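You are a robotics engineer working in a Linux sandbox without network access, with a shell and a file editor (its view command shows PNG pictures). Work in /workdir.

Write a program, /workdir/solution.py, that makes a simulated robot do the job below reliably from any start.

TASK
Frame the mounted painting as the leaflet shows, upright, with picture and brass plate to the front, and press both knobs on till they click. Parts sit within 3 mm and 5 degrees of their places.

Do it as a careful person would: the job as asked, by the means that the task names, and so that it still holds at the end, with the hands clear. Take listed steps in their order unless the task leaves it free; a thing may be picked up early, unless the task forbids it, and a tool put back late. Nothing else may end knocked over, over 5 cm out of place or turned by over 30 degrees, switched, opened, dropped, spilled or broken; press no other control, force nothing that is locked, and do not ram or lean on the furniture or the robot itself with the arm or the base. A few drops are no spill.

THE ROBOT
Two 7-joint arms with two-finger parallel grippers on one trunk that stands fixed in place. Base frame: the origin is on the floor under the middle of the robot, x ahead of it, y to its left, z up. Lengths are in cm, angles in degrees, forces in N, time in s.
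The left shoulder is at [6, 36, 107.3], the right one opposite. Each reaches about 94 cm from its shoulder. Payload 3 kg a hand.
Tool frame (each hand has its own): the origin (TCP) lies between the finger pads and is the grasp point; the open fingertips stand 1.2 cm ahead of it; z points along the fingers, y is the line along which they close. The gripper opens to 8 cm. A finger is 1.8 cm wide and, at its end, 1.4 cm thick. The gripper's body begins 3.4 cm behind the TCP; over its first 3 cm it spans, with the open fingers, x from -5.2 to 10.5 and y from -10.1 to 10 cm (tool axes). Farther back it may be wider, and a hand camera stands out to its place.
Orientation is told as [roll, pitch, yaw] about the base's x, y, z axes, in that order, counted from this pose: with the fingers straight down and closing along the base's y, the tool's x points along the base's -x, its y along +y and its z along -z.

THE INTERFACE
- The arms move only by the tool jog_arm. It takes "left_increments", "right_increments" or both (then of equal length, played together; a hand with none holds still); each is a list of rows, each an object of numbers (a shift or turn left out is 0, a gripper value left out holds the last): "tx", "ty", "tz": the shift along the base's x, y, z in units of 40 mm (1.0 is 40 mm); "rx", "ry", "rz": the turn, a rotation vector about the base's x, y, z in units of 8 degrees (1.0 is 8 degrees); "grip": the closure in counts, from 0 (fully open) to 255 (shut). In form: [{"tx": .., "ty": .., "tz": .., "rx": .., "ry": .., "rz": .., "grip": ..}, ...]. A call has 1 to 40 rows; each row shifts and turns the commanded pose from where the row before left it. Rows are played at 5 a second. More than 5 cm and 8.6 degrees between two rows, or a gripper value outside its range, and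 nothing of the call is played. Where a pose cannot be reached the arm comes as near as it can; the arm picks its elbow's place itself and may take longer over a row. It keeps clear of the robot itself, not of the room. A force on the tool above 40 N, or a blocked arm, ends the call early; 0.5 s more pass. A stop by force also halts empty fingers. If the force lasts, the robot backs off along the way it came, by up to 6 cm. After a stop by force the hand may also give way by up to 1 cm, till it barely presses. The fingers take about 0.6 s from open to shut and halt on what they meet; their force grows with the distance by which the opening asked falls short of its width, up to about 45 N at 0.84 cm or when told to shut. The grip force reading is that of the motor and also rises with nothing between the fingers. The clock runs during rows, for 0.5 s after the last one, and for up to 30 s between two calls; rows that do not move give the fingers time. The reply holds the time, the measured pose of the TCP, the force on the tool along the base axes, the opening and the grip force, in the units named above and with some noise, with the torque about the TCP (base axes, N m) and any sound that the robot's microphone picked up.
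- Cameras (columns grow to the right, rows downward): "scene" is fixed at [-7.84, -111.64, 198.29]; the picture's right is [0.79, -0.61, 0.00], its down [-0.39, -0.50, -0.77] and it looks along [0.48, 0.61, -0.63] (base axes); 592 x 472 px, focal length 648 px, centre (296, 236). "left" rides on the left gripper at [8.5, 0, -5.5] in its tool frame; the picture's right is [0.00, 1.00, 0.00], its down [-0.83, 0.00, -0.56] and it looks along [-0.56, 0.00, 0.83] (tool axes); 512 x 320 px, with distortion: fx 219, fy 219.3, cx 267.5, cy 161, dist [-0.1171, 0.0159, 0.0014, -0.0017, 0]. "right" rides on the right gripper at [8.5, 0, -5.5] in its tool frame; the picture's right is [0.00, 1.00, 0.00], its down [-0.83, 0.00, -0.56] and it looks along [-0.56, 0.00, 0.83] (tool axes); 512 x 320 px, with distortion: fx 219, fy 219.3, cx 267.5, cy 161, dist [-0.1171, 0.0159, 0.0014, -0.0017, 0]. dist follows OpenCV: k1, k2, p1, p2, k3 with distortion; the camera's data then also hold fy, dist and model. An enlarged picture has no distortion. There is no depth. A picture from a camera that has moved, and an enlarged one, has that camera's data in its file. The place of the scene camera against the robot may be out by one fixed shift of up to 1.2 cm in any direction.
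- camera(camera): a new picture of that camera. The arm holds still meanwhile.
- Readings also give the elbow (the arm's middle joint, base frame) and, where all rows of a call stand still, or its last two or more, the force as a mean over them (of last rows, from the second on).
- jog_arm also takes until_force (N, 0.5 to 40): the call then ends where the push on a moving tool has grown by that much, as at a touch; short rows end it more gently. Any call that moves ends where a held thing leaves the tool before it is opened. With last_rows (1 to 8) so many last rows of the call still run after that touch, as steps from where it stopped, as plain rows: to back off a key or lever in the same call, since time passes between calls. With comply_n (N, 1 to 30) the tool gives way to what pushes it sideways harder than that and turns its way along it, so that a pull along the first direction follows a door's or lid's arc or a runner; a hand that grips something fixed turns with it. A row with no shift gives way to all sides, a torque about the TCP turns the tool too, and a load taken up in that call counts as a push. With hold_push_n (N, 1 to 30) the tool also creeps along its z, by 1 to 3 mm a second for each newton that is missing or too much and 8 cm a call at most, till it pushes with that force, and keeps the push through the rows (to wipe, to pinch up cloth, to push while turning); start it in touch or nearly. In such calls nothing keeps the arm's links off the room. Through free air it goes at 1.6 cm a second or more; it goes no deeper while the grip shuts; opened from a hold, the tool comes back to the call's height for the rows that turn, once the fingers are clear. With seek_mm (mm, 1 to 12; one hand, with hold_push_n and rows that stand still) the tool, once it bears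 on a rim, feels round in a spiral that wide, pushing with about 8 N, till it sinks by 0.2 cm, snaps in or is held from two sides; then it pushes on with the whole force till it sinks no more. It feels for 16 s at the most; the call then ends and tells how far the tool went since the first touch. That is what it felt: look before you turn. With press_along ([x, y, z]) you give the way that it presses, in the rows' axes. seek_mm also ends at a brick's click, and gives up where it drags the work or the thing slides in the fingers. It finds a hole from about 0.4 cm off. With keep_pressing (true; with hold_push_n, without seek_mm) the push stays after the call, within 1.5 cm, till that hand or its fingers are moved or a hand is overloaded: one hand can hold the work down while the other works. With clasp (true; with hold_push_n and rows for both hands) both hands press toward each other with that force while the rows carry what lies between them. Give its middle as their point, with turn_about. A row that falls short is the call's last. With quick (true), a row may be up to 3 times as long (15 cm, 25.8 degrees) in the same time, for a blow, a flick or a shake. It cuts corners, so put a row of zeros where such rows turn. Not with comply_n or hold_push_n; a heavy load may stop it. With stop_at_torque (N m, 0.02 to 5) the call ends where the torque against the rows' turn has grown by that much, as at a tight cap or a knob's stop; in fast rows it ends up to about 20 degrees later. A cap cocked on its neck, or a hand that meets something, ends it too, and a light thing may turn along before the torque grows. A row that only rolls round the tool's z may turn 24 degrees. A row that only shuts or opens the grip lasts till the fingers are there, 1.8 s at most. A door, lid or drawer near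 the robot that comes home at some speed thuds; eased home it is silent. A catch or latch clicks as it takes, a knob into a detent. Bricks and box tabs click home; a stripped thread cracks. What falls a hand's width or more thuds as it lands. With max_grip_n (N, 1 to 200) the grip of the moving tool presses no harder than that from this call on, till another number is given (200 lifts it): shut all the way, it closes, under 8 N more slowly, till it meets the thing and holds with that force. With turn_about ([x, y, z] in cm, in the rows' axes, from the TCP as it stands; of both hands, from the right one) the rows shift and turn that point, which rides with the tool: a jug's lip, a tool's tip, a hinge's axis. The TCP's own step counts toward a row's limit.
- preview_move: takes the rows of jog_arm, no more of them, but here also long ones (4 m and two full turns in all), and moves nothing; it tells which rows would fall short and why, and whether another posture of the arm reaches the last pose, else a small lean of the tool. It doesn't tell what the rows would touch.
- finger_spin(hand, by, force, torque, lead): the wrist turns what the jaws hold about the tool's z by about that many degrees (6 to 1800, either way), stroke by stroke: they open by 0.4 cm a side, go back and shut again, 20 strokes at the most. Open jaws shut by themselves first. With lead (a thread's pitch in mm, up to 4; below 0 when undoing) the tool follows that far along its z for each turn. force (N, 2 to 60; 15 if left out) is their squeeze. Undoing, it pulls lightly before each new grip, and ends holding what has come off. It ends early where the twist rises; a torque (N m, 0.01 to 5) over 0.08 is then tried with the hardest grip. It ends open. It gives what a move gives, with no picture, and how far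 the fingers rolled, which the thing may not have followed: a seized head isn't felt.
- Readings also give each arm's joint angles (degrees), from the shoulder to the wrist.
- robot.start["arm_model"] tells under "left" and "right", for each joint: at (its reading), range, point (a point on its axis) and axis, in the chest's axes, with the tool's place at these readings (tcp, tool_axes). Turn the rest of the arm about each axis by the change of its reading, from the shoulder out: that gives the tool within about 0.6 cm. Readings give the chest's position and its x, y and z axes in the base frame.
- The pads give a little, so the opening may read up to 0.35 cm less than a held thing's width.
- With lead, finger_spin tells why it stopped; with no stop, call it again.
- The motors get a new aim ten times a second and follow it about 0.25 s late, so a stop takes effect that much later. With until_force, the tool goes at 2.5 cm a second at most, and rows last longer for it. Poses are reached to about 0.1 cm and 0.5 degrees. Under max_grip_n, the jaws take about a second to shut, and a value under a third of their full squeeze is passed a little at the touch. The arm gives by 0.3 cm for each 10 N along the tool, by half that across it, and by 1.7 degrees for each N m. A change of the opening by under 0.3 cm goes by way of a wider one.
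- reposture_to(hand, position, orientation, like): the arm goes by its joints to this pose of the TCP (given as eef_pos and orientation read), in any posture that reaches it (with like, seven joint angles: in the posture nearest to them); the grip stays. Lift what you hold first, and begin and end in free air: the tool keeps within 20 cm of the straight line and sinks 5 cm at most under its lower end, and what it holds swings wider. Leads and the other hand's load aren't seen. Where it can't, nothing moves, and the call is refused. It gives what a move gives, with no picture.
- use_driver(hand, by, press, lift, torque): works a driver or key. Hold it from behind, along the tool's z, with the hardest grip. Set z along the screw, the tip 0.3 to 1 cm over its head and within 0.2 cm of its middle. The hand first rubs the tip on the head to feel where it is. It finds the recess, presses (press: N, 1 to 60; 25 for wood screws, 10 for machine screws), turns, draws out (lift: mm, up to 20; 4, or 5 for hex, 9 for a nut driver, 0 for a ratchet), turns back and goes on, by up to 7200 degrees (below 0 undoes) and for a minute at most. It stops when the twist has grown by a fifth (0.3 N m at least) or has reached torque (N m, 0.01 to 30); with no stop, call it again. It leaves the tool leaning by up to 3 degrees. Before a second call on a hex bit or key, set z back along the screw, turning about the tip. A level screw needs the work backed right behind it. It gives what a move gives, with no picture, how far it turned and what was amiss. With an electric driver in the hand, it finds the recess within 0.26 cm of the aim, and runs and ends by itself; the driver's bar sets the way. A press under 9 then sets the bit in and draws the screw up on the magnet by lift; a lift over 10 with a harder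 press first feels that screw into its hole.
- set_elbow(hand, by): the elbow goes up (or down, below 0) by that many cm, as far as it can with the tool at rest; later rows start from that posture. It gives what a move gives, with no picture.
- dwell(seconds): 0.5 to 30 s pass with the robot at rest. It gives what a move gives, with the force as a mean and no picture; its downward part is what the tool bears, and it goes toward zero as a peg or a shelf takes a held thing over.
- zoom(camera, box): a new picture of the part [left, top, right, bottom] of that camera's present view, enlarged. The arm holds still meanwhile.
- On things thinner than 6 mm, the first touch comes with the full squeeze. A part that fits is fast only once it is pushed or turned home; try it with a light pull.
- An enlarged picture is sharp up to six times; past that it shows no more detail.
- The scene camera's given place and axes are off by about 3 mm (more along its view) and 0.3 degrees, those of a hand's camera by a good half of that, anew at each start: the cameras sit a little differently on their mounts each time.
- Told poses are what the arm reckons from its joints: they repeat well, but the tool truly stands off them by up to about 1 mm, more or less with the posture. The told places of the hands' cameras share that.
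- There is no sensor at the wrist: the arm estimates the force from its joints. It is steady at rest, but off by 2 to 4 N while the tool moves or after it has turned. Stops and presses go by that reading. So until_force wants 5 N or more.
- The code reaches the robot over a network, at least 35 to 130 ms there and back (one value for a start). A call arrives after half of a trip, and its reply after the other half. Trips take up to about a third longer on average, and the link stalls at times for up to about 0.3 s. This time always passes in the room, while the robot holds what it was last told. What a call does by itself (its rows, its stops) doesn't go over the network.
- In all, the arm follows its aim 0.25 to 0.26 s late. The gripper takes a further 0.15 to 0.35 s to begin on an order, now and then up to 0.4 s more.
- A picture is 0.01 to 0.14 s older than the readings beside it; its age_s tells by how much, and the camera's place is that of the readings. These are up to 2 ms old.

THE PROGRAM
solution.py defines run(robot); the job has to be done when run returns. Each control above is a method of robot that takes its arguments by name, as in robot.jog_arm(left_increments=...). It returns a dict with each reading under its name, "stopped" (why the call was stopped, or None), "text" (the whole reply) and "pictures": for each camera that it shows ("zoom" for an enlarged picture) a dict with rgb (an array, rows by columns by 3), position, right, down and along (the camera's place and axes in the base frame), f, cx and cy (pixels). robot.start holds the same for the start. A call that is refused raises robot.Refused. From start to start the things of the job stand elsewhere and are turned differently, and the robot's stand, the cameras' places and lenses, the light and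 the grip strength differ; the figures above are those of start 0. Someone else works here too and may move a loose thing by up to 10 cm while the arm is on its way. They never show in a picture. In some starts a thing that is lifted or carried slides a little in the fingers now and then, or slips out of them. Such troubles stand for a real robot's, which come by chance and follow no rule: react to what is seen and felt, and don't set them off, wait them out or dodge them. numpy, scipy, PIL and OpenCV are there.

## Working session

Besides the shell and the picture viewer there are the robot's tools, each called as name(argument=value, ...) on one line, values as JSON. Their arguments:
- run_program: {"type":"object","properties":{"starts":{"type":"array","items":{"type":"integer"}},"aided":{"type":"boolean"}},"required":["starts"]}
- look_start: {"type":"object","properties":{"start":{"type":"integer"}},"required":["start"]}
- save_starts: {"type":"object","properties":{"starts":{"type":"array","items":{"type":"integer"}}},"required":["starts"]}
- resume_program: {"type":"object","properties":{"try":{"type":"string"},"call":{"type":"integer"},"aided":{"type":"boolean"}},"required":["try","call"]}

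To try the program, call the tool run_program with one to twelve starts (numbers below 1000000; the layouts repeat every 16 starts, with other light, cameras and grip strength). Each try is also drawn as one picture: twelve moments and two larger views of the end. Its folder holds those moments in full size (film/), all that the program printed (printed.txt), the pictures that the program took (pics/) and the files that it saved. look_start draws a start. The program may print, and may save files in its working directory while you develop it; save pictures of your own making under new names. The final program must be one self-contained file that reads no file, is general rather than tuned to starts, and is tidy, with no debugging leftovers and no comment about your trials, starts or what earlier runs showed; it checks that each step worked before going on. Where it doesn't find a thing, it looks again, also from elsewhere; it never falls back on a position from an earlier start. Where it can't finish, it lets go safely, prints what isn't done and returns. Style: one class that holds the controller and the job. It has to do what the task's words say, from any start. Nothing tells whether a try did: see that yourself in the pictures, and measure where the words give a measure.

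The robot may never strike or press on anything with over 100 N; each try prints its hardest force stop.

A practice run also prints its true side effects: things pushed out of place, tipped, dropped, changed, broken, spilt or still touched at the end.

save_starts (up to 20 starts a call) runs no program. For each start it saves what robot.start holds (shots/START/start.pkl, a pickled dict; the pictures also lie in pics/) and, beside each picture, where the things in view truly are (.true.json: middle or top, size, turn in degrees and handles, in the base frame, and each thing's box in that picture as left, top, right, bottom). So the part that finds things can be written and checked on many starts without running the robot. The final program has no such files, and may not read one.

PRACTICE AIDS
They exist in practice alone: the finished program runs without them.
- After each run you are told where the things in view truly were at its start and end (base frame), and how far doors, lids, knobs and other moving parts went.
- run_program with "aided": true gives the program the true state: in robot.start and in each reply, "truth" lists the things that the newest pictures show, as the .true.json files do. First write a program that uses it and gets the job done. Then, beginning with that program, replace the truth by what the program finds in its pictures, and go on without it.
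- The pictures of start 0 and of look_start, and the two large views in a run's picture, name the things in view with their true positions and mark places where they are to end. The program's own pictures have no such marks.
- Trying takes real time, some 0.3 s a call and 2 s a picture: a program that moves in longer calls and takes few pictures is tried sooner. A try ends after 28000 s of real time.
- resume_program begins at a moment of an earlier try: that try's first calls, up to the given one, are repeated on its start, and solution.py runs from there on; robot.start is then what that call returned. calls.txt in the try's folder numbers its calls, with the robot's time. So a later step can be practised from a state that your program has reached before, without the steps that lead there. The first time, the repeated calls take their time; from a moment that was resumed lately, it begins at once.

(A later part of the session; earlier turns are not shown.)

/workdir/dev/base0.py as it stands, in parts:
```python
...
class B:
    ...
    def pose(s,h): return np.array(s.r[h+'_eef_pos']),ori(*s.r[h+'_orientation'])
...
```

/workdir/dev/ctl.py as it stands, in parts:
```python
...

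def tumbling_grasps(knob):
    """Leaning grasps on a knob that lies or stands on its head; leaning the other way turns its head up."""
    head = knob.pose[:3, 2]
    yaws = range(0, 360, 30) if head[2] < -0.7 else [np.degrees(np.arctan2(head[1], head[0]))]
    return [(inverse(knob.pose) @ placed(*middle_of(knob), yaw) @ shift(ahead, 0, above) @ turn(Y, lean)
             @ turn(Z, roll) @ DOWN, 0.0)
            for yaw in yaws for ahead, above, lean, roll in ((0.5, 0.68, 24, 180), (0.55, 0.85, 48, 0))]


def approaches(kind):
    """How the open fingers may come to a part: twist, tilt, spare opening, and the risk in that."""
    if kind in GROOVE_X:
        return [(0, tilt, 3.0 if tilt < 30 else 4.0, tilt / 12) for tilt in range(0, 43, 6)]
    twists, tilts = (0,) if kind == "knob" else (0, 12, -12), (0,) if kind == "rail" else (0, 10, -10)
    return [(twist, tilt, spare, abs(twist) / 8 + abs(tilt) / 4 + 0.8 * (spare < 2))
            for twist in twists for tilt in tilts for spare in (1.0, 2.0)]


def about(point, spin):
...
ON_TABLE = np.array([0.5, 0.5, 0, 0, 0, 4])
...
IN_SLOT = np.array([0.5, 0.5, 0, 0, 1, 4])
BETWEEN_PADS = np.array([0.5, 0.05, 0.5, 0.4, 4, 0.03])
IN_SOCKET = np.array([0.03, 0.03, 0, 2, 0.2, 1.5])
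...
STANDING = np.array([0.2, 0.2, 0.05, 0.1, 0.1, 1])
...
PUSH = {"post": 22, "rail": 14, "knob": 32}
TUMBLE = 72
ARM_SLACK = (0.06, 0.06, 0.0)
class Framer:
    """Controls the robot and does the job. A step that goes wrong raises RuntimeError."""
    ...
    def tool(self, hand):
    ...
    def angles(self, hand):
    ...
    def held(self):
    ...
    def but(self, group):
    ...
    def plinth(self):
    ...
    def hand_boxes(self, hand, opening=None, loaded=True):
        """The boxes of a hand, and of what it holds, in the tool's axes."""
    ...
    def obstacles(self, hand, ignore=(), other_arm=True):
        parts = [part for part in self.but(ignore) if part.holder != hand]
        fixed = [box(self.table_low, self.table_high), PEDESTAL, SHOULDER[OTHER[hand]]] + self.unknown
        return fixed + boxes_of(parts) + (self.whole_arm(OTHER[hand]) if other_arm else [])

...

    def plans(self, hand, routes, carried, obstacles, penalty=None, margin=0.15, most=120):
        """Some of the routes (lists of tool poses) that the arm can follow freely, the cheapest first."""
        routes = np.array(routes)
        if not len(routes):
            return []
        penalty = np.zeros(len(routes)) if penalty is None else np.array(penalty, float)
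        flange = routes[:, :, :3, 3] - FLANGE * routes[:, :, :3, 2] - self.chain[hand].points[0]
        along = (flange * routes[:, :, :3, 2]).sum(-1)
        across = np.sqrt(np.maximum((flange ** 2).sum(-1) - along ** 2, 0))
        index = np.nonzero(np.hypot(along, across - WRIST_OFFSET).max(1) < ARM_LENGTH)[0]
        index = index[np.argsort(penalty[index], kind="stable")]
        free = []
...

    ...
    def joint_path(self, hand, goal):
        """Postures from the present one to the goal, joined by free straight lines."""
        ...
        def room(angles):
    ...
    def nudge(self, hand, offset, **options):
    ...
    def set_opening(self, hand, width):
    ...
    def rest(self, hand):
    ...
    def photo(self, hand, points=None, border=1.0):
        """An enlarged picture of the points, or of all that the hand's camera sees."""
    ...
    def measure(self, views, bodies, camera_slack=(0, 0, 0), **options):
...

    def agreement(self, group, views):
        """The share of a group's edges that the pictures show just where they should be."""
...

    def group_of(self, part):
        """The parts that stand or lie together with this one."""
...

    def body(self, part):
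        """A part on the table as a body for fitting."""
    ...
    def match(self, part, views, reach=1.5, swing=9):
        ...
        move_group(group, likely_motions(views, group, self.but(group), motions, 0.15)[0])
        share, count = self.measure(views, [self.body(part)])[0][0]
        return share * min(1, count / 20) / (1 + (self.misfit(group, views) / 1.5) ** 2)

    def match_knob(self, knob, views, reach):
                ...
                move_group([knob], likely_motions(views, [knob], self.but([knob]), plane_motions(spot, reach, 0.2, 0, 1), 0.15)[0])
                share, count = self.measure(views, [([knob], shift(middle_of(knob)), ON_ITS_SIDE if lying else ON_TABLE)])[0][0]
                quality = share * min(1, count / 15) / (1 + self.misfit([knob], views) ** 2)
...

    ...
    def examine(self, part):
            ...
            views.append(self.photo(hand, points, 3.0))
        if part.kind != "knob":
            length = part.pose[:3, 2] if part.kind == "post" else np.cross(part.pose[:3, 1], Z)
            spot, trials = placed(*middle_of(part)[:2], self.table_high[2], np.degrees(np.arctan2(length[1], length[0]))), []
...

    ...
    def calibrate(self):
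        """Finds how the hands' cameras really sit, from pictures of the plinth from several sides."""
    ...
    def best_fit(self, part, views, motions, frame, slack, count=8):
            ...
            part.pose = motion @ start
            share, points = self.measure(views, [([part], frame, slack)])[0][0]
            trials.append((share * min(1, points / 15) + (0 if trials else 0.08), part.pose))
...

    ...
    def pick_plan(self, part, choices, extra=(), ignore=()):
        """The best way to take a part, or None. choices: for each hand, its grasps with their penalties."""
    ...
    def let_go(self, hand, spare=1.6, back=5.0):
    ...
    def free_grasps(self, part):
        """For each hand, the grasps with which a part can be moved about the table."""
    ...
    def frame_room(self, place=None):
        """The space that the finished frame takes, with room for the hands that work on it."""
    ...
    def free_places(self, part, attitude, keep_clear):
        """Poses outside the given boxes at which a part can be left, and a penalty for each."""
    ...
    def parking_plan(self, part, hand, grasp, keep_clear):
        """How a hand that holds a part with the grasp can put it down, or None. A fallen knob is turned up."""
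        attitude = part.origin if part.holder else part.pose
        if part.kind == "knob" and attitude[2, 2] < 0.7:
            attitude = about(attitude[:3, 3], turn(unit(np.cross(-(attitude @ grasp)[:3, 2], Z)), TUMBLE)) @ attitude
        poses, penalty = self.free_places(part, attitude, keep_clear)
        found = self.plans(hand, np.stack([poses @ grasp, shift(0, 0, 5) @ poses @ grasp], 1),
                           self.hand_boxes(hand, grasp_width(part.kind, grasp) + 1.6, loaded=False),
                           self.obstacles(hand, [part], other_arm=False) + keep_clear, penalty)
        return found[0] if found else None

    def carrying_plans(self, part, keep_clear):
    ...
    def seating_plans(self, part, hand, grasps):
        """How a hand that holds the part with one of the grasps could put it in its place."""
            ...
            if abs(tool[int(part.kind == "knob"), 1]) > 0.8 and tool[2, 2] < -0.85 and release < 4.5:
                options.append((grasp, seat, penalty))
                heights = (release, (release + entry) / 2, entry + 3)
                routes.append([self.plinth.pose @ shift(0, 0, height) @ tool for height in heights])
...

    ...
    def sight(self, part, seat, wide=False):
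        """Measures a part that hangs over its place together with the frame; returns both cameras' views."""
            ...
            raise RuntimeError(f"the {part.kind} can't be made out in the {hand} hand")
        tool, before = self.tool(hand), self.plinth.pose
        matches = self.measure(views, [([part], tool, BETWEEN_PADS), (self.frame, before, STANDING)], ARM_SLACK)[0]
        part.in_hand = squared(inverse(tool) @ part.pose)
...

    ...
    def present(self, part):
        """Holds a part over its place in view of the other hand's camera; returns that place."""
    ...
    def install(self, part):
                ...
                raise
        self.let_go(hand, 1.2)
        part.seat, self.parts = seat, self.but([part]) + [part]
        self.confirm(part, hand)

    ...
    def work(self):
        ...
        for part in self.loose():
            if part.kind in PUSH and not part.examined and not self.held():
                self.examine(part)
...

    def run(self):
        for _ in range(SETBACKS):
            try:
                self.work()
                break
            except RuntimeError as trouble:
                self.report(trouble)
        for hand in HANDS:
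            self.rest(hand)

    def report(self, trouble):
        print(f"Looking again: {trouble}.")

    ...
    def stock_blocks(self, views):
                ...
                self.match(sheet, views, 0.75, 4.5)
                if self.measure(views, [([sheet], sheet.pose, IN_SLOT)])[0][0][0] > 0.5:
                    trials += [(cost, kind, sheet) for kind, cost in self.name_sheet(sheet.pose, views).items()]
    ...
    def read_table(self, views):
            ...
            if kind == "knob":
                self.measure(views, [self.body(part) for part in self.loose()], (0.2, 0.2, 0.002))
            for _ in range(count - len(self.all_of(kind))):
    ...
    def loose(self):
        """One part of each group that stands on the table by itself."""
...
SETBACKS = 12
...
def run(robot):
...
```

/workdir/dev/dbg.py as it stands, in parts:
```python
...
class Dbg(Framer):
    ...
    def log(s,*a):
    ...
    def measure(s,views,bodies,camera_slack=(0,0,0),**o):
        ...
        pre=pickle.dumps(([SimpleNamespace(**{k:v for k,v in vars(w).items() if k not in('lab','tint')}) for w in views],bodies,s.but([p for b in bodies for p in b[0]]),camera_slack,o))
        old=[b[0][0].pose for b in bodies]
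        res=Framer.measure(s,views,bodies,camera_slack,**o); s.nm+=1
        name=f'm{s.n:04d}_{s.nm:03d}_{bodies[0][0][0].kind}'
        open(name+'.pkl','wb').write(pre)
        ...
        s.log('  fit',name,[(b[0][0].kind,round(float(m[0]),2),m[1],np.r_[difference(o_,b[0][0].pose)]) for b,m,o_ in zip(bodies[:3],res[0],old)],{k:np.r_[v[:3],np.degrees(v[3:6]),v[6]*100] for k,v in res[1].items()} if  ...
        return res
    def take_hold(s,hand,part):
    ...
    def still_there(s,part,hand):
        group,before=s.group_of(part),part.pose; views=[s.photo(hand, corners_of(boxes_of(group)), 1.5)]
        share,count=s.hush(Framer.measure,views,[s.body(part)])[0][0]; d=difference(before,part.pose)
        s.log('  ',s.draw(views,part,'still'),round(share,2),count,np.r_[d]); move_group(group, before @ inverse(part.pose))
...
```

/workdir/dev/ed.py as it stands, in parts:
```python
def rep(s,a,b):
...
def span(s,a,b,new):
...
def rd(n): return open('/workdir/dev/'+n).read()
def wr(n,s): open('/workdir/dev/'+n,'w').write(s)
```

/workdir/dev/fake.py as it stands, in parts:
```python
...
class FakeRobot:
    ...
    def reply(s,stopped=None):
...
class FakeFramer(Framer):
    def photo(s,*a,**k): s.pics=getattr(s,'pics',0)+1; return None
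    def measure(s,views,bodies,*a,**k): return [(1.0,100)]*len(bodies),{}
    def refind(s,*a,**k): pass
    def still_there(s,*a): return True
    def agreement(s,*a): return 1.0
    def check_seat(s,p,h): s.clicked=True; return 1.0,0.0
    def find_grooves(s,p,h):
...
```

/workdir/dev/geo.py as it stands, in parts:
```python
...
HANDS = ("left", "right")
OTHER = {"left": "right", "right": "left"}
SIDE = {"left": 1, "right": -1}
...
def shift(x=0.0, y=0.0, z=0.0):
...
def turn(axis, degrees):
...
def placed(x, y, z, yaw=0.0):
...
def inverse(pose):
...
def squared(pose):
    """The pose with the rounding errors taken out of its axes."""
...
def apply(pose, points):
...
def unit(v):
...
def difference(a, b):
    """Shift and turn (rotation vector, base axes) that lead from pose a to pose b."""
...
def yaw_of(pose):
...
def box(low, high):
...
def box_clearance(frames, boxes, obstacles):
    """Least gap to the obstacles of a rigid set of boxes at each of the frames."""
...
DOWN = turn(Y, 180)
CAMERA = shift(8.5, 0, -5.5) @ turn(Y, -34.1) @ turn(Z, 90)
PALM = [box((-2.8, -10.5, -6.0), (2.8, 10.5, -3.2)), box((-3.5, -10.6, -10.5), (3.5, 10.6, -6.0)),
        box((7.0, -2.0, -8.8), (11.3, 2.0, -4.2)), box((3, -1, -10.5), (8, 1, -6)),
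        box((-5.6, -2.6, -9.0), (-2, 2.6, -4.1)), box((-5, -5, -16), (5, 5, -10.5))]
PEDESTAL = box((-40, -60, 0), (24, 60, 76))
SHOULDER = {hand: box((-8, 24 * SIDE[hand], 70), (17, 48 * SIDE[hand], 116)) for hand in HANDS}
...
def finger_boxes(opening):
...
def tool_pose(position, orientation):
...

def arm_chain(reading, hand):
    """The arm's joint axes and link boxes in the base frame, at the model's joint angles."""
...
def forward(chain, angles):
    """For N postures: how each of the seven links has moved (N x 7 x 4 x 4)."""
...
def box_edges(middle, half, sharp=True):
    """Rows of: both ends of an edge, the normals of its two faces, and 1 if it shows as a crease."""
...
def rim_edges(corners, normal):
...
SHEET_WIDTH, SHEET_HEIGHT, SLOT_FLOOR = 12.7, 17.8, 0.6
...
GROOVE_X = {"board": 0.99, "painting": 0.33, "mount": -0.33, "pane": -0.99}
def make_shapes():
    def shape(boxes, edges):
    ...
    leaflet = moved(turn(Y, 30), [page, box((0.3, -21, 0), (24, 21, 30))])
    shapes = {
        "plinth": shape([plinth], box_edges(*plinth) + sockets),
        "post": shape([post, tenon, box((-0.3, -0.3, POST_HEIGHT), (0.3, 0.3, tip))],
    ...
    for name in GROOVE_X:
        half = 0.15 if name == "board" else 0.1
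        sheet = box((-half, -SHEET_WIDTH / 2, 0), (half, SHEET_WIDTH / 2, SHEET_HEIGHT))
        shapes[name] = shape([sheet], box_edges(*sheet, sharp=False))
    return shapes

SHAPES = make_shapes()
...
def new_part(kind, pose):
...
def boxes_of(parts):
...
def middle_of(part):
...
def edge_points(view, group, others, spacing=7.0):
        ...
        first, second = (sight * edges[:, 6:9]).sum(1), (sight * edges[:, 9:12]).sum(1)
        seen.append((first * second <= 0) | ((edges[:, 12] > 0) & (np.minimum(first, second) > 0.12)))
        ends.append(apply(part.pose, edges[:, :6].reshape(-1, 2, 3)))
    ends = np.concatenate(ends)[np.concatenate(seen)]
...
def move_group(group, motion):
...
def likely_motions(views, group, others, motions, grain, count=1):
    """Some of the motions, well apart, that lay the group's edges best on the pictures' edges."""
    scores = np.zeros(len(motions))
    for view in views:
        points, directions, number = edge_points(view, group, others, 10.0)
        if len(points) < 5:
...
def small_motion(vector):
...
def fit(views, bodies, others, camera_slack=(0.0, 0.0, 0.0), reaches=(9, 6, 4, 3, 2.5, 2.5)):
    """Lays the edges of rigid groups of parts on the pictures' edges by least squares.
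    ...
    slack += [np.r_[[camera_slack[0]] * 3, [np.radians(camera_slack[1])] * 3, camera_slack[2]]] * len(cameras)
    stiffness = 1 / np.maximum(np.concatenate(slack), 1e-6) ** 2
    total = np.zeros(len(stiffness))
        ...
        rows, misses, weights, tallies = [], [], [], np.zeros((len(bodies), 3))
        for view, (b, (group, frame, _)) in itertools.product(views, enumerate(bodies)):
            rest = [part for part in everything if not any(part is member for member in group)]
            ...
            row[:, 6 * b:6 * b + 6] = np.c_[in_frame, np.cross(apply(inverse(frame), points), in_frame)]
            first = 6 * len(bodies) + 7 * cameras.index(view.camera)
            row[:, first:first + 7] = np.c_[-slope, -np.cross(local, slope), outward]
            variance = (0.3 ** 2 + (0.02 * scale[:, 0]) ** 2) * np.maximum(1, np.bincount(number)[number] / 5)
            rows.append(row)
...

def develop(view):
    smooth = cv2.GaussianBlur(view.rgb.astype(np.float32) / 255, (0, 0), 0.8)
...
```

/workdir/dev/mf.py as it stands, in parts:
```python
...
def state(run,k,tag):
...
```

```bash
cd /workdir/runs/018_start49 && ls film; python3 ../../mont.py /tmp/a.png 2 1.0 $(ls film/*.png | tail -2); cd /workdir/dev; cat > k.py <<'E'
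from mf import *
f=state('018',49,582)
for p in f.parts: print(p.kind,middle_of(p),p.holder)
f=state('018',51,182)
for p in f.parts: print(p.kind,middle_of(p),p.pose[:3,2],round(yaw_of(p.pose)))
E
python3 k.py
```

```text
00_0s.png
01_70s.png
02_94s.png
03_136s.png
04_195s.png
05_275s.png
06_357s.png
07_489s.png
08_669s.png
09_868s.png
10_966s.png
11_1103s.png
leaflet [108.69  -8.73  88.21] None
plinth [64.3  -6.07 76.11] None
block [ 76.57 -54.97  76.3 ] None
block [71.86 16.84 76.27] None
block [86.65 10.05 76.3 ] None
block [ 91.41 -26.24  76.3 ] None
knob [ 64.25 -13.04 101.55] right
knob [ 59.8  -72.16  76.1 ] None
post [64.28  0.84 86.33] None
post [ 64.28 -12.96  86.26] None
board [65.27 -6.06 86.27] None
painting [64.61 -6.06 86.29] None
mount [63.95 -6.06 86.3 ] None
pane [63.29 -6.06 86.25] None
rail [64.26 -6.05 95.88] None
leaflet [103.25 -16.95  88.21] [-0.  0.  1.] 4
plinth [ 81.87 -17.55  76.07] [0. 0. 1.] -15
block [ 65.82 -41.38  76.3 ] [-0.02  0.01  1.  ] -37
block [75.48 13.51 76.3 ] [0.03 0.   1.  ] 7
block [88.45  6.4  76.3 ] [0.02 0.01 1.  ] 15
block [ 84.75 -45.12  76.3 ] [ 0.02 -0.01  1.  ] -30
pane [ 65.62 -41.22  84.5 ] [-0.01  0.01  1.  ] -38
board [88.64  6.42 84.5 ] [0.02 0.01 1.  ] 15
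mount [75.67 13.51 84.5 ] [0.03 0.   1.  ] 7
painting [ 84.92 -45.28  84.5 ] [ 0.01 -0.01  1.  ] -30
rail [ 60.   -28.01  75.7 ] [ 0. -0.  1.] -3
post [69.65 26.33 76.6 ] [1.   0.06 0.  ] -87
post [ 76.07 -32.88  76.6 ] [ 1.   -0.02 -0.  ] -99
knob [ 78.   -58.02  76.1 ] [0. 0. 1.] -1
knob [ 72.6  -25.87  75.95] [ 0.28 -0.95  0.15] -98
```

View /tmp/a.png

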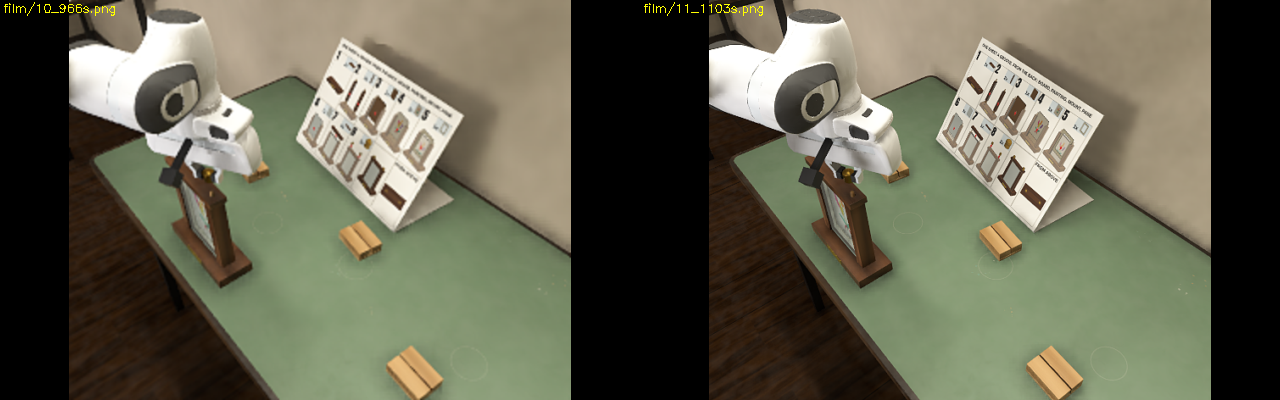

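```bash
cd /workdir/dev; cat > k.py <<'E'
from mf import *
f=state('018',49,582); f.__class__=FakeFramer
f.robot=FakeRobot(49); f.reading=f.robot.reply()
knob=[p for p in f.parts if p.holder][0]
plan=f.seating_plans(knob,'right',[(inverse(knob.in_hand),0)])[0]
f.robot.q['right']=plan.angles[-1]; f.reading=f.robot.reply(); f.rest('left')
o=FakeFramer.travel
def tr(s,h,g):
    print(h,g.round(),s.joint_path(h,g)); o(s,h,g); T=s.tool(h); print(T[:3,3],T[:3,2],T[:3,0]); fr=forward(s.chain[h],g)[0]; print([apply(fr[j],s.chain[h].points[j]).round() for j in(1,3,4,6)])
FakeFramer.travel=tr
FakeFramer.sight=lambda *a,**k:None
f.present(knob)
E
python3 k.py; grep -h -B0 "robot's body\|REFUSED" ../runs/01[2-8]_start*/log.txt | cut -c1-260 | sort | uniq -c | sort -rn | head -20
```

```text
right [ 17.  16.   5. 105.  -2.  60.  -7.] [array([ 17.27,  16.2 ,   4.77, 104.56,  -1.73,  59.53,  -7.42])]
[ 64.26 -12.93 102.1 ] [-0. -0. -1.] [-0.86 -0.5   0.  ]
[array([  6., -36., 107.]), array([ 22., -30., 135.]), array([ 56., -16., 123.]), array([ 64., -13., 112.])]
left [-34. -89.  94. 129.  56.  18. 105.] [array([ -8.91, -73.39,  53.18, 149.12,  50.86,  72.62,  43.66]), array([-18.5 , -68.95, 103.13, 140.54,  60.62,  40.67,  45.4 ]), array([-34.5 , -88.76,  93.88, 129.21,  56.18,  18.24, 104.67])]
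[ 40.34 -14.68 104.71] [ 0.94 -0.09 -0.32] [-0.21 -0.91 -0.37]
[array([  6.,  36., 107.]), array([-15.,  11., 107.]), array([ 19.,  -7., 105.]), array([ 31., -14., 108.])]
      5 --
      1 [715 1034s] REFUSED reposture_to it found no way there; nothing moved
      1 [661 1103s]     jog left {} [40.75, -5.67, 105.38] F [3.2, -4.1, -3.0] w 7.96 ["left hand out of reach, approached as far as the arm can: row 5 (row 5: the arm would meet the robot's body; s"]
      1 [660 1101s] REFUSED reposture_to it found no way there; nothing moved
      1 [641 1065s]     jog left {} [40.87, -5.99, 105.41] F [3.8, -2.7, -3.0] w 7.96 ["left hand out of reach, approached as far as the arm can: row 5 (row 5: the arm would meet the robot's body; s"]
      1 [640 1063s] REFUSED reposture_to it found no way there; nothing moved
      1 [621 1028s]     jog left {} [34.88, -8.77, 111.09] F [3.7, -1.8, -1.2] w 7.96 ["left hand out of reach, approached as far as the arm can: row 9 (row 9: the arm would meet the robot's body; s"]
      1 [620 1025s] REFUSED reposture_to it found no way there; nothing moved
      1 [602 992s]     jog left {} [40.79, -5.99, 105.42] F [3.2, -2.5, -3.7] w 7.96 ["left hand out of reach, approached as far as the arm can: row 5 (row 5: the arm would meet the robot's body; s"]
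      1 [601 990s] REFUSED reposture_to it found no way there; nothing moved
      1 [582 957s]     jog left {} [37.53, -10.52, 104.24] F [3.5, -2.2, -2.1] w 7.96 ["left hand out of reach, approached as far as the arm can: row 12 (row 12: the arm would meet the robot's body;"]
      1 [581 953s] REFUSED reposture_to it found no way there; nothing moved
```

View /workdir/runs/018_start49/pics/000_scene.png

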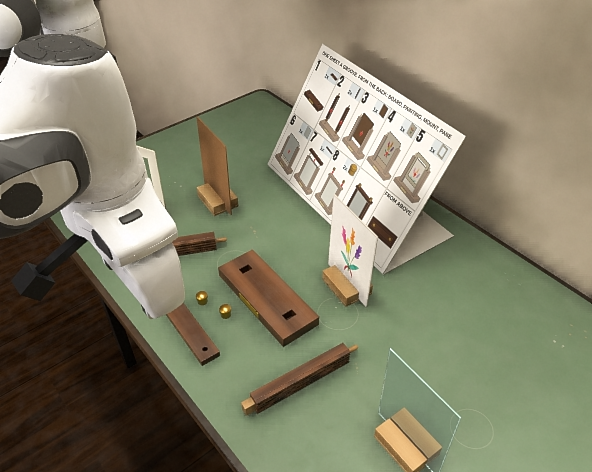

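```bash
cd /workdir/dev; cat > k.py <<'E'
from mf import *
f=state('018',51,182); f.__class__=FakeFramer
f.robot=FakeRobot(51); f.reading=f.robot.reply()
knob=f.parts[-1]
g=f.free_grasps(knob)
for h in HANDS:
    for gr,_ in g[h]:
        T=knob.pose@gr; print(h,T[:3,3],'z',T[:3,2],'y',T[:3,1],'x',T[:3,0])
        for op in(3.2,4.2):
            hb=f.hand_boxes(h,op)
            print('   clear',op,{p.kind:round(box_clearance([T],hb,boxes_of([p]))[0],2) for p in f.parts if box_clearance([T],hb,boxes_of([p]))[0]<1.5},'table',box_clearance([T],hb,[box(f.table_low,f.table_high)]))
        pl=f.pick_plan(knob,{h:[(gr,0)]}); pl2=f.pick_plan(knob,{h:[(gr,0)]},ignore=f.parts); print('   plan',pl and pl.cost,pl2 and pl2.cost)
        if pl2: print('   park',f.parking_plan(knob,h,gr,f.frame_room()) is not None)
E
python3 k.py
```

```text
left [ 72.74 -26.35  76.63] z [-0.12  0.39 -0.91] y [-0.96 -0.28 -0.  ] x [ 0.26 -0.88 -0.41]
   clear 3.2 {'plinth': np.float64(-0.64), 'pane': np.float64(0.85), 'post': np.float64(-0.45), 'knob': np.float64(0.53)} table [0.14]
   clear 4.2 {'plinth': np.float64(-1.07), 'pane': np.float64(0.85), 'post': np.float64(-0.45), 'knob': np.float64(1.03)} table [0.14]
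   plan None None
left [ 72.76 -26.4   76.8 ] z [-0.21  0.71 -0.67] y [0.96 0.28 0.  ] x [-0.19  0.64  0.74]
   clear 3.2 {'plinth': np.float64(-0.65), 'block': np.float64(1.02), 'pane': np.float64(-1.73), 'post': np.float64(-2.82), 'knob': np.float64(0.53)} table [0.29]
   clear 4.2 {'plinth': np.float64(-1.13), 'block': np.float64(1.02), 'pane': np.float64(-1.73), 'post': np.float64(-2.82), 'knob': np.float64(1.03)} table [0.29]
   plan None None
right [ 72.74 -26.35  76.63] z [-0.12  0.39 -0.91] y [-0.96 -0.28 -0.  ] x [ 0.26 -0.88 -0.41]
   clear 3.2 {'plinth': np.float64(-0.64), 'pane': np.float64(0.85), 'post': np.float64(-0.45), 'knob': np.float64(0.53)} table [0.14]
   clear 4.2 {'plinth': np.float64(-1.07), 'pane': np.float64(0.85), 'post': np.float64(-0.45), 'knob': np.float64(1.03)} table [0.14]
   plan None None
right [ 72.76 -26.4   76.8 ] z [-0.21  0.71 -0.67] y [0.96 0.28 0.  ] x [-0.19  0.64  0.74]
   clear 3.2 {'plinth': np.float64(-0.65), 'block': np.float64(1.02), 'pane': np.float64(-1.73), 'post': np.float64(-2.82), 'knob': np.float64(0.53)} table [0.29]
   clear 4.2 {'plinth': np.float64(-1.13), 'block': np.float64(1.02), 'pane': np.float64(-1.73), 'post': np.float64(-2.82), 'knob': np.float64(1.03)} table [0.29]
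   plan None 1.7873070148288552
   park True
```

```bash
cd /workdir/dev; cp ctl.py ctl_v5.py; cp geo.py geo_v5.py; cp dbg.py dbg_v5.py; cat ed.py; sed -n 60,140p fake.py; grep -n "CAMERA\|camera_error\|focal_scale\|ARM_SLACK\|camera_slack\|calibrat" geo.py ctl.py dbg.py fake.py
```

```text
def rep(s,a,b):
    assert s.count(a)>=1,a
    return s.replace(a,b)
def span(s,a,b,new):
    i=s.index(a); j=s.index(b,i); return s[:i]+new+s[j:]
def rd(n): return open('/workdir/dev/'+n).read()
def wr(n,s): open('/workdir/dev/'+n,'w').write(s)
    def find_grooves(s,p,h):
        if not hasattr(p,'fl'): p.fl=1; p.pose,p.in_hand=p.pose@turn(Z,180),p.in_hand@turn(Z,180)
    def inspect_load(s,*a,**k): return True
    def best_fit(s,*a,**k): return 1.0
    def close_on(s,hand,part,grasp):
        s.robot.next_width=grasp_width(part.kind,grasp); return Framer.close_on(s,hand,part,grasp)
    def take_hold(s,hand,part):
        Framer.take_hold(s,hand,part); g=inverse(part.in_hand)
        if s.verbose: print('  hold',hand,part.kind,'at',g[:3,3],'z',g[:3,2],'tool',s.tool(hand)[:3,3],s.tool(hand)[:3,2],'q',s.angles(hand).round(),'cpu',round(time.process_time(),1))
    def slide_aside(s,p,k):
        a=p.pose; Framer.slide_aside(s,p,k); s.notes.append(f'slide {p.kind} {difference(a,p.pose)[0][:2].round()} {difference(a,p.pose)[1][2]:.0f}')
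    def match(s,p,*a): return -distance(p.pose,s.was)[1]
    def examine(s,p): s.was=p.pose; Framer.examine(s,p); p.pose=s.was
    def park(s,p,*k):
        Framer.park(s,p,*k); s.notes.append(f'park {p.kind} {middle_of(p)[:2].round()}')
    def pick(s,p,plan):
        Framer.pick(s,p,plan)
        if any(plan.approach[1:]): s.notes.append(f'{p.kind} {plan.hand[0]} {plan.approach[1:]} y{plan.approach[0][1,3]:.0f} c{plan.cost:.1f}')
    def report(s,e): raise e
    def survey(s):
        if s.parts: return
        s.parts=pickle.load(open(f'/workdir/dev/lay{s.k}.pkl','rb')); s.table_low[:2]=54.3,-76.5
        for p in s.parts: p.home=p.examined=False
def make(k,verbose=True):
    f=FakeFramer(FakeRobot(k)); f.k=k; f.notes=[]; f.verbose=verbose; return f
if __name__=='__main__':
    for k in map(int,sys.argv[1:]):
        f=make(k,len(sys.argv)<4); t=time.process_time()
        try: f.run(); print(k,'OK',f.robot.n,'calls',f.pics,'pics',round(time.process_time()-t),'s','; '.join(f.notes))
        except RuntimeError as e: print(k,'FAIL',e,[x.name for x in traceback.extract_tb(e.__traceback__)][2:],round(time.process_time()-t),'s','; '.join(f.notes))
geo.py:134:CAMERA = shift(8.5, 0, -5.5) @ turn(Y, -34.1) @ turn(Z, 90)
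geo.py:491:def fit(views, bodies, others, camera_slack=(0.0, 0.0, 0.0), reaches=(9, 6, 4, 3, 2.5, 2.5)):
geo.py:495:    frame's axes. camera_slack tells how far each camera may shift, turn and change its focal
geo.py:501:    slack += [np.r_[[camera_slack[0]] * 3, [np.radians(camera_slack[1])] * 3, camera_slack[2]]] * len(cameras)
geo.py:547:def make_view(camera, picture, robot_boxes, error=np.eye(4), focal_scale=1.0):
geo.py:551:                           focal=picture["f"] * focal_scale, centre=np.array([picture["cx"], picture["cy"]]) - 0.5)
ctl.py:115:ARM_SLACK = (0.06, 0.06, 0.0)
ctl.py:125:        self.camera_error = {hand: np.eye(4) for hand in HANDS}
ctl.py:126:        self.focal_scale = dict.fromkeys(HANDS, 1.0)
ctl.py:132:        self.clicked = self.calibrated = False
ctl.py:381:                    poses.append(camera @ inverse(CAMERA))
ctl.py:398:            local = apply(inverse(self.tool(hand) @ CAMERA), points)
ctl.py:409:        return make_view(hand, reply["pictures"]["zoom"], robot, self.camera_error[hand], self.focal_scale[hand])
ctl.py:411:    def measure(self, views, bodies, camera_slack=(0, 0, 0), **options):
ctl.py:412:        return fit(views, bodies, self.but([part for body in bodies for part in body[0]]), camera_slack, **options)
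ctl.py:507:    def calibrate(self):
ctl.py:521:            self.camera_error[hand] = self.camera_error[hand] @ small_motion(change)
ctl.py:522:            self.focal_scale[hand] *= 1 + change[6]
ctl.py:523:        self.calibrated = True
ctl.py:548:        side = np.sign(apply(inverse(post.pose), (self.tool(hand) @ CAMERA)[:3, 3])[1])
ctl.py:989:        matches = self.measure(views, [([part], tool, BETWEEN_PADS), (self.frame, before, STANDING)], ARM_SLACK)[0]
ctl.py:1142:        self.measure(views, [([other for other in self.frame if other is not part], self.plinth.pose, STANDING)], ARM_SLACK)
ctl.py:1180:        if not self.calibrated:
ctl.py:1181:            self.calibrate()
ctl.py:1333:            if self.match(part, views, 0, 0) < 0.55 and not (part.kind == "plinth" and self.calibrated):
dbg.py:28:    def measure(s,views,bodies,camera_slack=(0,0,0),**o):
dbg.py:29:        if s.quiet: return Framer.measure(s,views,bodies,camera_slack,**o)
dbg.py:30:        pre=pickle.dumps(([SimpleNamespace(**{k:v for k,v in vars(w).items() if k not in('lab','tint')}) for w in views],bodies,s.but([p for b in bodies for p in b[0]]),camera_slack,o))
dbg.py:32:        res=Framer.measure(s,views,bodies,camera_slack,**o); s.nm+=1
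dbg.py:43:        s.log('  fit',name,[(b[0][0].kind,round(float(m[0]),2),m[1],np.r_[difference(o_,b[0][0].pose)]) for b,m,o_ in zip(bodies[:3],res[0],old)],{k:np.r_[v[:3],np.degrees(v[3:6]),v[6]*100] for k,v in res[1].items()} if camera_slack[0]>0.1 else '')
```

```bash
cd /workdir/dev; cat > e1.py <<'E'
from ed import *
g=rd('geo.py')
g=rep(g,"CAMERA = shift(8.5, 0, -5.5) @ turn(Y, -34.1) @ turn(Z, 90)\n","")
g=rep(g,"PEDESTAL = box((-40, -60, 0), (24, 60, 76))","TRUNK = [box((-40, -60, 0), (24, 60, 76)), box((-30, -18, 70), (10, 18, 122))]")
g=rep(g,'''def arm_chain(reading, hand):''','''def camera_mount(reading, hand):
    """The pose of a hand's camera in the tool's axes, as the robot tells it."""
    picture = reading["pictures"][hand]
    pose = shift(np.array(picture["position"]))
    pose[:3, :3] = np.c_[picture["right"], picture["down"], picture["along"]]
    return squared(inverse(tool_pose(reading[f"{hand}_eef_pos"], reading[f"{hand}_orientation"])) @ pose)


def arm_chain(reading, hand):''')
g=rep(g,'''        half = 0.15 if name == "board" else 0.1
        sheet = box((-half, -SHEET_WIDTH / 2, 0), (half, SHEET_WIDTH / 2, SHEET_HEIGHT))
        shapes[name] = shape([sheet], box_edges(*sheet, sharp=False))
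''','''        half = 0.12 if name == "board" else 0.1
        sheet = box((-half, -SHEET_WIDTH / 2, 0), (half, SHEET_WIDTH / 2, SHEET_HEIGHT))
        window = [e for side in (1, -1) for e in rim_edges(np.array(
            [(side * half, y, z) for y, z in ((-4.42, 2.2), (4.42, 2.2), (4.42, 15.6), (-4.42, 15.6))]), side * X)]
        shapes[name] = shape([sheet], box_edges(*sheet, sharp=False) + (window if name == "mount" else []))
''')
g=rep(g,'''    shapes = {
        "plinth"''','''    pad = np.array([[(0.87, 4.9, 0.78), (0.87, 4.9, -0.4)], [(0.57, 4.82, -0.55), (-0.57, 4.82, -0.55)],
                    [(0.87, 4.75, 0.93), (0.87, 4.1, 0.93)], [(-0.87, 4.65, -0.55), (-0.87, 4.15, -0.55)]])
    shapes = {
        "open pads": shape([box((-0.1, -4, -0.1), (0.1, 4, 0.1))],
                           [np.r_[a, b, X, X, 1] for side in (1, -1) for a, b in pad * [1, side, 1]]),
        "plinth"''')
g=rep(g,'''        seen.append((first * second <= 0) | ((edges[:, 12] > 0) & (np.minimum(first, second) > 0.12)))
''','''        shown = (first * second <= 0) | ((edges[:, 12] > 0) & (np.minimum(first, second) > 0.12))
        edge_on = part.holder and part.kind in GROOVE_X and np.abs(sight[:, 0]).max() < 0.3
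        seen.append(shown & (not edge_on))
''')
g=span(g,"def fit(views","    stiffness =",'''def fit(views, bodies, others, view_slack=0.0, reaches=(9, 6, 4, 3, 2.5, 2.5)):
    """Lays the edges of rigid groups of parts on the pictures' edges by least squares.

    A body is (group, frame, slack): how far the group may shift along and turn about the
    frame's axes. view_slack tells how far each picture's camera may shift and turn. Returns,
    for each body, the share of its edge points that lie on an edge, and their number.
    """
    slack = [body[2] for body in bodies] + [np.full(6, s) for s in np.broadcast_to(view_slack, len(views))]
    slack = [np.r_[values[:3], np.radians(values[3:])] for values in slack]
''')
g=rep(g,"for view, (b, (group, frame, _)) in itertools.product(views, enumerate(bodies)):","for (v, view), (b, (group, frame, _)) in itertools.product(enumerate(views, len(bodies)), enumerate(bodies)):")
g=rep(g,'''            first = 6 * len(bodies) + 7 * cameras.index(view.camera)
            row[:, first:first + 7] = np.c_[-slope, -np.cross(local, slope), outward]
''','''            row[:, 6 * v:6 * v + 6] = np.c_[-slope, -np.cross(local, slope)]
''')
g=span(g,"        for view in views:\n            change =","def develop",'''        for v, view in enumerate(views, len(bodies)):
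            view.pose = view.pose @ small_motion(step[6 * v:6 * v + 6])
    return [(found / max(weight, 1), int(count)) for found, weight, count in tallies]


def make_view(camera, picture, pose, robot_boxes):
    return develop(SimpleNamespace(camera=camera, rgb=np.asarray(picture["rgb"]), pose=pose, robot=robot_boxes,
                                   focal=picture["f"], centre=np.array([picture["cx"], picture["cy"]]) - 0.5))


''')
wr('geo.py',g)

c=rd('ctl.py')
c=rep(c,"ARM_SLACK = (0.06, 0.06, 0.0)","ARM_SLACK = 0.12")
c=rep(c,"BETWEEN_PADS = np.array([0.5, 0.05, 0.5, 0.4, 4, 0.03])","BETWEEN_PADS = np.array([0.5, 0.01, 0.5, 0.03, 4, 0.03])")
c=rep(c,'''        self.camera_error = {hand: np.eye(4) for hand in HANDS}
        self.focal_scale = dict.fromkeys(HANDS, 1.0)
''','''        self.mount = {hand: camera_mount(robot.start, hand) for hand in HANDS}
''')
c=rep(c,"self.clicked = self.calibrated = False","self.clicked, self.variety = False, 0.0")
c=rep(c,"box(self.table_low, self.table_high), PEDESTAL, SHOULDER[OTHER[hand]]] + self.unknown","box(self.table_low, self.table_high), SHOULDER[OTHER[hand]]] + TRUNK + self.unknown")
c=rep(c,"camera @ inverse(CAMERA)","camera @ inverse(self.mount[hand])")
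c=rep(c,"self.tool(hand) @ CAMERA","self.tool(hand) @ self.mount[hand]")
c=rep(c,'reply["pictures"]["zoom"], robot, self.camera_error[hand], self.focal_scale[hand])','reply["pictures"]["zoom"], self.tool(hand) @ self.mount[hand], robot)')
c=span(c,"    def measure(self","    def group_of",'''    def measure(self, views, bodies, view_slack=0.0, **options):
        return fit(views, bodies, self.but([part for body in bodies for part in body[0]]), view_slack, **options)

''')
c=rep(c,"self.measure(views, [self.body(part)])[0][0]","self.measure(views, [self.body(part)])[0]")
c=rep(c,"if lying else ON_TABLE)])[0][0]","if lying else ON_TABLE)])[0]")
c=rep(c,"[self.body(part)])[0][0]","[self.body(part)])[0]")
c=rep(c,"[([part], frame, slack)])[0][0]","[([part], frame, slack)])[0]")
c=rep(c,"IN_SLOT)])[0][0][0]","IN_SLOT)])[0][0]")
c=rep(c,"(self.frame, before, STANDING)], ARM_SLACK)[0]","(self.frame, before, STANDING)], (ARM_SLACK, 0))")
c=rep(c,"for part in self.loose()], (0.2, 0.2, 0.002))","for part in self.loose()], ARM_SLACK)")
c=span(c,"    def calibrate(self):","    def best_fit",'''    def calibrate(self, hand):
        """Finds how a hand's camera really sits, from where it shows the open fingers' pads."""
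        self.set_opening(hand, 8)
        for _ in range(2):
            tool = self.tool(hand)
            pads = new_part("open pads", tool)
            view = self.photo(hand, apply(tool, SHAPES[pads.kind].edges[:, :3]), 1.4)
            view.robot = []
            shifts = np.array([shift(*step) for step in itertools.product(np.arange(-0.7, 0.75, 0.1), repeat=3)])
            move_group([pads], likely_motions([view], [pads], [], shifts, 0.08)[0])
            if self.measure([view], [([pads], view.pose, np.array([0.3, 0.3, 0.3, 0, 0, 0.1]))])[0][0] > 0.75:
                self.mount[hand] = inverse(pads.pose) @ view.pose
                return
            self.nudge(hand, 8 * Z + 8 * SIDE[hand] * Y)

''')
c=rep(c,'''        if not self.calibrated:
            self.calibrate()
''','')
c=rep(c,'and not (part.kind == "plinth" and self.calibrated):','and not part.home:')
c=rep(c,'''            if part.kind in PUSH and not part.examined and not self.held():''','''            if part.kind in ("plinth", *PUSH) and not (part.examined or part.home or self.held()):''')
c=rep(c,'''        if part.kind != "knob":
            length =''','''        if part.kind in ("post", "rail"):
            length =''')
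c=rep(c,'''        tool, before = self.tool(hand), self.plinth.pose
        matches''','''        tool, before = self.tool(hand), placed(*self.plinth.pose[:3, 3], yaw_of(self.plinth.pose))
        move_group(self.frame, before @ inverse(self.plinth.pose))
        matches''')
c=rep(c,'''        penalty = np.zeros(len(routes)) if penalty is None else np.array(penalty, float)
''','''        penalty = self.random.uniform(0, self.variety, len(routes)) + penalty
''')
c=rep(c,"def plans(self, hand, routes, carried, obstacles, penalty=None,","def plans(self, hand, routes, carried, obstacles, penalty=0.0,")
c=rep(c,'''    def run(self):
        for _ in range(SETBACKS):
            try:
                self.work()
                break
            except RuntimeError as trouble:
                self.report(trouble)
''','''    def run(self):
        for hand in HANDS:
            self.calibrate(hand)
        last = None
        for _ in range(SETBACKS):
            try:
                self.work()
                break
            except (RuntimeError, self.robot.Refused) as trouble:
                self.report(trouble)
                self.variety, last = (self.variety + 1.5) * (str(trouble) == last), str(trouble)
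''')
c=rep(c,'''        self.let_go(hand, 1.2)
        part.seat, self.parts''','''        self.let_go(hand, 1.2)
        self.variety = 0.0
        part.seat, self.parts''')
# knob: gap towards the helper
c=rep(c,'''                options.append((grasp, seat, penalty))
''','''                askew = abs(tool[:3, 1] @ (-1, -0.27 * SIDE[hand], 0)) * (part.kind == "knob")
                options.append((grasp, seat, penalty + 3 * askew))
''')
# lying knob: plain relocation
c=span(c,"def tumbling_grasps(knob):","def approaches",'''def tumbling_grasps(knob):
    """Grasps on a knob that lies or stands on its head.

    With a leaning one, leaning the other way turns its head up; an upright one only moves it to where there is room.
    """
    head = knob.pose[:3, 2]
    yaws = range(0, 360, 30) if head[2] < -0.7 else [np.degrees(np.arctan2(head[1], head[0]))]
    ways = [(0.5, 0.76, 24, 180, 0), (0.55, 0.85, 48, 0, 0)] + [(0, 0.5, 0, roll, 6) for roll in (0, 180)]
    return [(inverse(knob.pose) @ placed(*middle_of(knob), yaw) @ shift(ahead, 0, above) @ turn(Y, lean)
             @ turn(Z, roll) @ DOWN, penalty) for yaw in yaws for ahead, above, lean, roll, penalty in ways]


''')
c=rep(c,'''        if part.kind == "knob" and attitude[2, 2] < 0.7:
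''','''        if part.kind == "knob" and attitude[2, 2] < 0.7 and (attitude @ grasp)[2, 2] > -0.96:
''')
wr('ctl.py',c)
E
python3 e1.py && grep -n "\[0\]\[0\]\|measure(" ctl.py
```

```text
89:    exact = shift(grasp[:3, 3] - axis * (axis @ (grasp[:3, 3] - SHAPES[kind].boxes[0][0][:3, 3])))
102:    halves = stacked(hand(others[0][0]))[1]
361:            self.travel(hand, solve_postures(self.chain[hand], REST[hand][None], [np.r_[EASY_POSTURE[:6], 0]])[0][0])
413:    def measure(self, views, bodies, view_slack=0.0, **options):
452:        share, count = self.measure(views, [self.body(part)])[0]
463:                share, count = self.measure(views, [([knob], shift(middle_of(knob)), ON_ITS_SIDE if lying else ON_TABLE)])[0]
501:        share, count = self.measure([self.photo(hand, corners_of(boxes_of(group)), 1.5)], [self.body(part)])[0]
515:            if self.measure([view], [([pads], view.pose, np.array([0.3, 0.3, 0.3, 0, 0, 0.1]))])[0][0] > 0.75:
525:            share, points = self.measure(views, [([part], frame, slack)])[0]
694:        opening = grasp_width(part.kind, grasps[0][0]) + 2.5
726:        opening = grasp_width(part.kind, grasps[0][0]) + 2.5
733:                             @ turn(Z, 90 * self.random.integers(4)) @ inverse(SHAPES[part.kind].boxes[0][0]))
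791:        centre = (attitude @ boxes[0][0])[:3, 3]
940:        carried = self.hand_boxes(hand, grasp_width(part.kind, grasps[0][0]) + 1.2, loaded=False)
986:        matches = self.measure(views, [([part], tool, BETWEEN_PADS), (self.frame, before, STANDING)], (ARM_SLACK, 0))
997:        self.measure(views, [([post], post.pose, IN_SOCKET) for post in posts], reaches=(14, 10, 6, 4, 3))
1140:        self.measure(views, [([other for other in self.frame if other is not part], self.plinth.pose, STANDING)], ARM_SLACK)
1296:                if self.measure(views, [([sheet], sheet.pose, IN_SLOT)])[0][0] > 0.5:
1322:                self.measure(views, [self.body(part) for part in self.loose()], ARM_SLACK)
```

```bash
cd /workdir/dev; cat > e2.py <<'E'
from ed import *
c=rd('ctl.py')
c=span(c,'''        attitude = part.origin if part.holder else part.pose''','''        found = self.plans(hand, np.stack([poses @ grasp''','''        attitude = part.origin if part.holder else part.pose
        fallen, reach = part.kind == "knob" and attitude[2, 2] < 0.7, (attitude @ grasp)[:3, 2]
        if fallen and reach[2] > -0.96:
            attitude, fallen = about(attitude[:3, 3], turn(unit(np.cross(-reach, Z)), TUMBLE)) @ attitude, False
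        poses, penalty = self.free_places(part, attitude, keep_clear)
        if fallen:
            room = box_clearance(poses @ tumbling_grasps(part)[0][0], PALM + finger_boxes(4.2), boxes_of(self.but([part])))
            penalty += 5 * (room < 1)
''')
wr('ctl.py',c)
d=rd('dbg.py')
d=rep(d,"camera_slack=(0,0,0)","camera_slack=0.0")
d=span(d,"        s.log('  fit',name","        return res","""        s.log('  fit',name,[(b[0][0].kind,round(float(m[0]),2),m[1],np.r_[difference(o_,b[0][0].pose)]) for b,m,o_ in zip(bodies[:3],res,old)],[np.r_[difference(a,w.pose)] for a,w in zip(vp,views)][:1] if np.max(camera_slack)>0 else '')
""")
d=rep(d,"        old=[b[0][0].pose for b in bodies]\n","        old=[b[0][0].pose for b in bodies]; vp=[w.pose for w in views]\n")
d=span(d,"    def agreement(s","    def examine","""    def calibrate(s,h):
        a=s.mount[h]; Framer.calibrate(s,h); s.log('CAL',h,np.r_[difference(np.eye(4),inverse(a)@s.mount[h])])
""")
d=rep(d,"[s.body(part)])[0][0]","[s.body(part)])[0]")
d=rep(d,"name=f'm{s.n:04d}_{s.nm:03d}_{bodies[0][0][0].kind}'","name=f'm{s.n:04d}_{s.nm:03d}_{bodies[0][0][0].kind}'.replace(' ','')")
wr('dbg.py',d)
f=rd('fake.py')
f=rep(f,"return [(1.0,100)]*len(bodies),{}","return [(1.0,100)]*len(bodies)")
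f=rep(f,"    def agreement(s,*a): return 1.0\n","    def calibrate(s,*a): pass\n")
wr('fake.py',f)
E
python3 e2.py; export OMP_NUM_THREADS=1 OPENBLAS_NUM_THREADS=1; python3 -c "import fake"; (python3 fake.py 0 1 2 3 4 5 6 7 > /tmp/f1.txt 2>&1 &  python3 fake.py 8 9 10 11 12 13 14 15 > /tmp/f2.txt 2>&1; wait); cat /tmp/f1.txt /tmp/f2.txt | cut -c1-200
```

```text
0 OK 371 calls 86 pics 40 s park rail [62. 18.]; park post [78. 30.]; park knob [ 64. -60.]; park knob [ 60. -26.]; slide mount [-4.  0.] -10; board l (0, 30) y0 c3.7; painting r (0, 6) y0 c1.5
1 OK 364 calls 86 pics 41 s park rail [ 64. -50.]; park post [72. 28.]; park knob [ 66. -64.]; park knob [ 70. -32.]; slide mount [-5. -3.] 0; board l (0, 24) y0 c2.8; painting r (0, 30) y0 c3.4
2 OK 393 calls 88 pics 45 s park rail [ 60. -32.]; park post [ 66. -62.]; park knob [ 78. -64.]; park knob [ 62. -68.]; slide pane [ 1. -2.] -50; slide painting [2. 0.] -10; slide pane [0. 6.] -20; bo
3 OK 378 calls 86 pics 41 s park rail [ 60. -28.]; park post [70. 26.]; park knob [ 78. -58.]; park knob [ 72. -62.]; slide pane [ 1. -6.] -40; board l (0, 36) y0 c6.0; painting r (0, 6) y0 c1.4
4 OK 352 calls 85 pics 39 s park rail [ 60. -32.]; park post [60. 20.]; park knob [ 66. -42.]; park knob [ 68. -36.]; board l (0, 30) y0 c5.9; painting r (0, 6) y0 c3.2
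5 OK 372 calls 85 pics 49 s park rail [ 62. -46.]; park post [66. 18.]; park knob [ 70. -42.]; park knob [ 68. -54.]; board l (0, 24) y0 c3.0; painting r (0, 12) y0 c2.2; pane r (0, 6) y0 c1.5
6 OK 346 calls 85 pics 42 s park rail [ 62. -50.]; park post [ 68. -66.]; park knob [ 68. -44.]; park knob [ 66. -40.]; board l (0, 18) y3 c3.1; painting r (0, 36) y-3 c5.3
7 OK 361 calls 85 pics 45 s park rail [60. 20.]; park post [ 84. -46.]; park knob [ 82. -38.]; park knob [ 82. -52.]; board l (0, 12) y3 c2.8; painting r (0, 30) y0 c4.3
8 OK 371 calls 86 pics 43 s park rail [ 76. -60.]; park post [84. 36.]; park knob [ 68. -66.]; park knob [ 60. -26.]; slide pane [ 3. -5.] -20; board l (0, 12) y3 c2.5
9 OK 361 calls 85 pics 45 s park rail [ 60. -32.]; park post [80. 34.]; park knob [ 74. -34.]; park knob [ 68. -36.]; board l (0, 30) y0 c3.3; painting r (0, 6) y0 c1.4
10 OK 349 calls 85 pics 40 s park rail [ 60. -34.]; park post [ 66. -58.]; park knob [ 68. -40.]; park knob [ 66. -46.]; board l (0, 42) y0 c7.3; painting r (0, 12) y0 c1.9; mount r (0, 6) y0 c0.7
11 OK 366 calls 85 pics 42 s park rail [60. 18.]; park post [76. 32.]; park knob [68. 26.]; park knob [ 60. -26.]; board l (0, 24) y3 c3.6; painting r (0, 18) y0 c2.5
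12 OK 375 calls 85 pics 44 s park rail [64. 18.]; park post [68. 34.]; park knob [ 76. -64.]; park knob [82. 32.]; board l (0, 36) y0 c5.3; painting r (0, 12) y0 c1.8
13 OK 368 calls 85 pics 49 s park rail [ 62. -46.]; park post [58. 20.]; park knob [ 68. -52.]; park knob [ 72. -58.]; board l (0, 12) y0 c1.9; painting r (0, 12) y3 c3.3
14 OK 369 calls 85 pics 44 s park rail [ 60. -52.]; park post [72. 24.]; park knob [ 68. -62.]; park knob [72. 30.]; painting r (0, 36) y0 c4.4
15 OK 370 calls 86 pics 43 s park rail [ 60. -46.]; park post [68. 28.]; park knob [ 68. -38.]; park knob [ 82. -32.]; slide mount [-6. -2.] -20; board l (0, 42) y3 c5.5; painting r (0, 6) y0 c1.3
```

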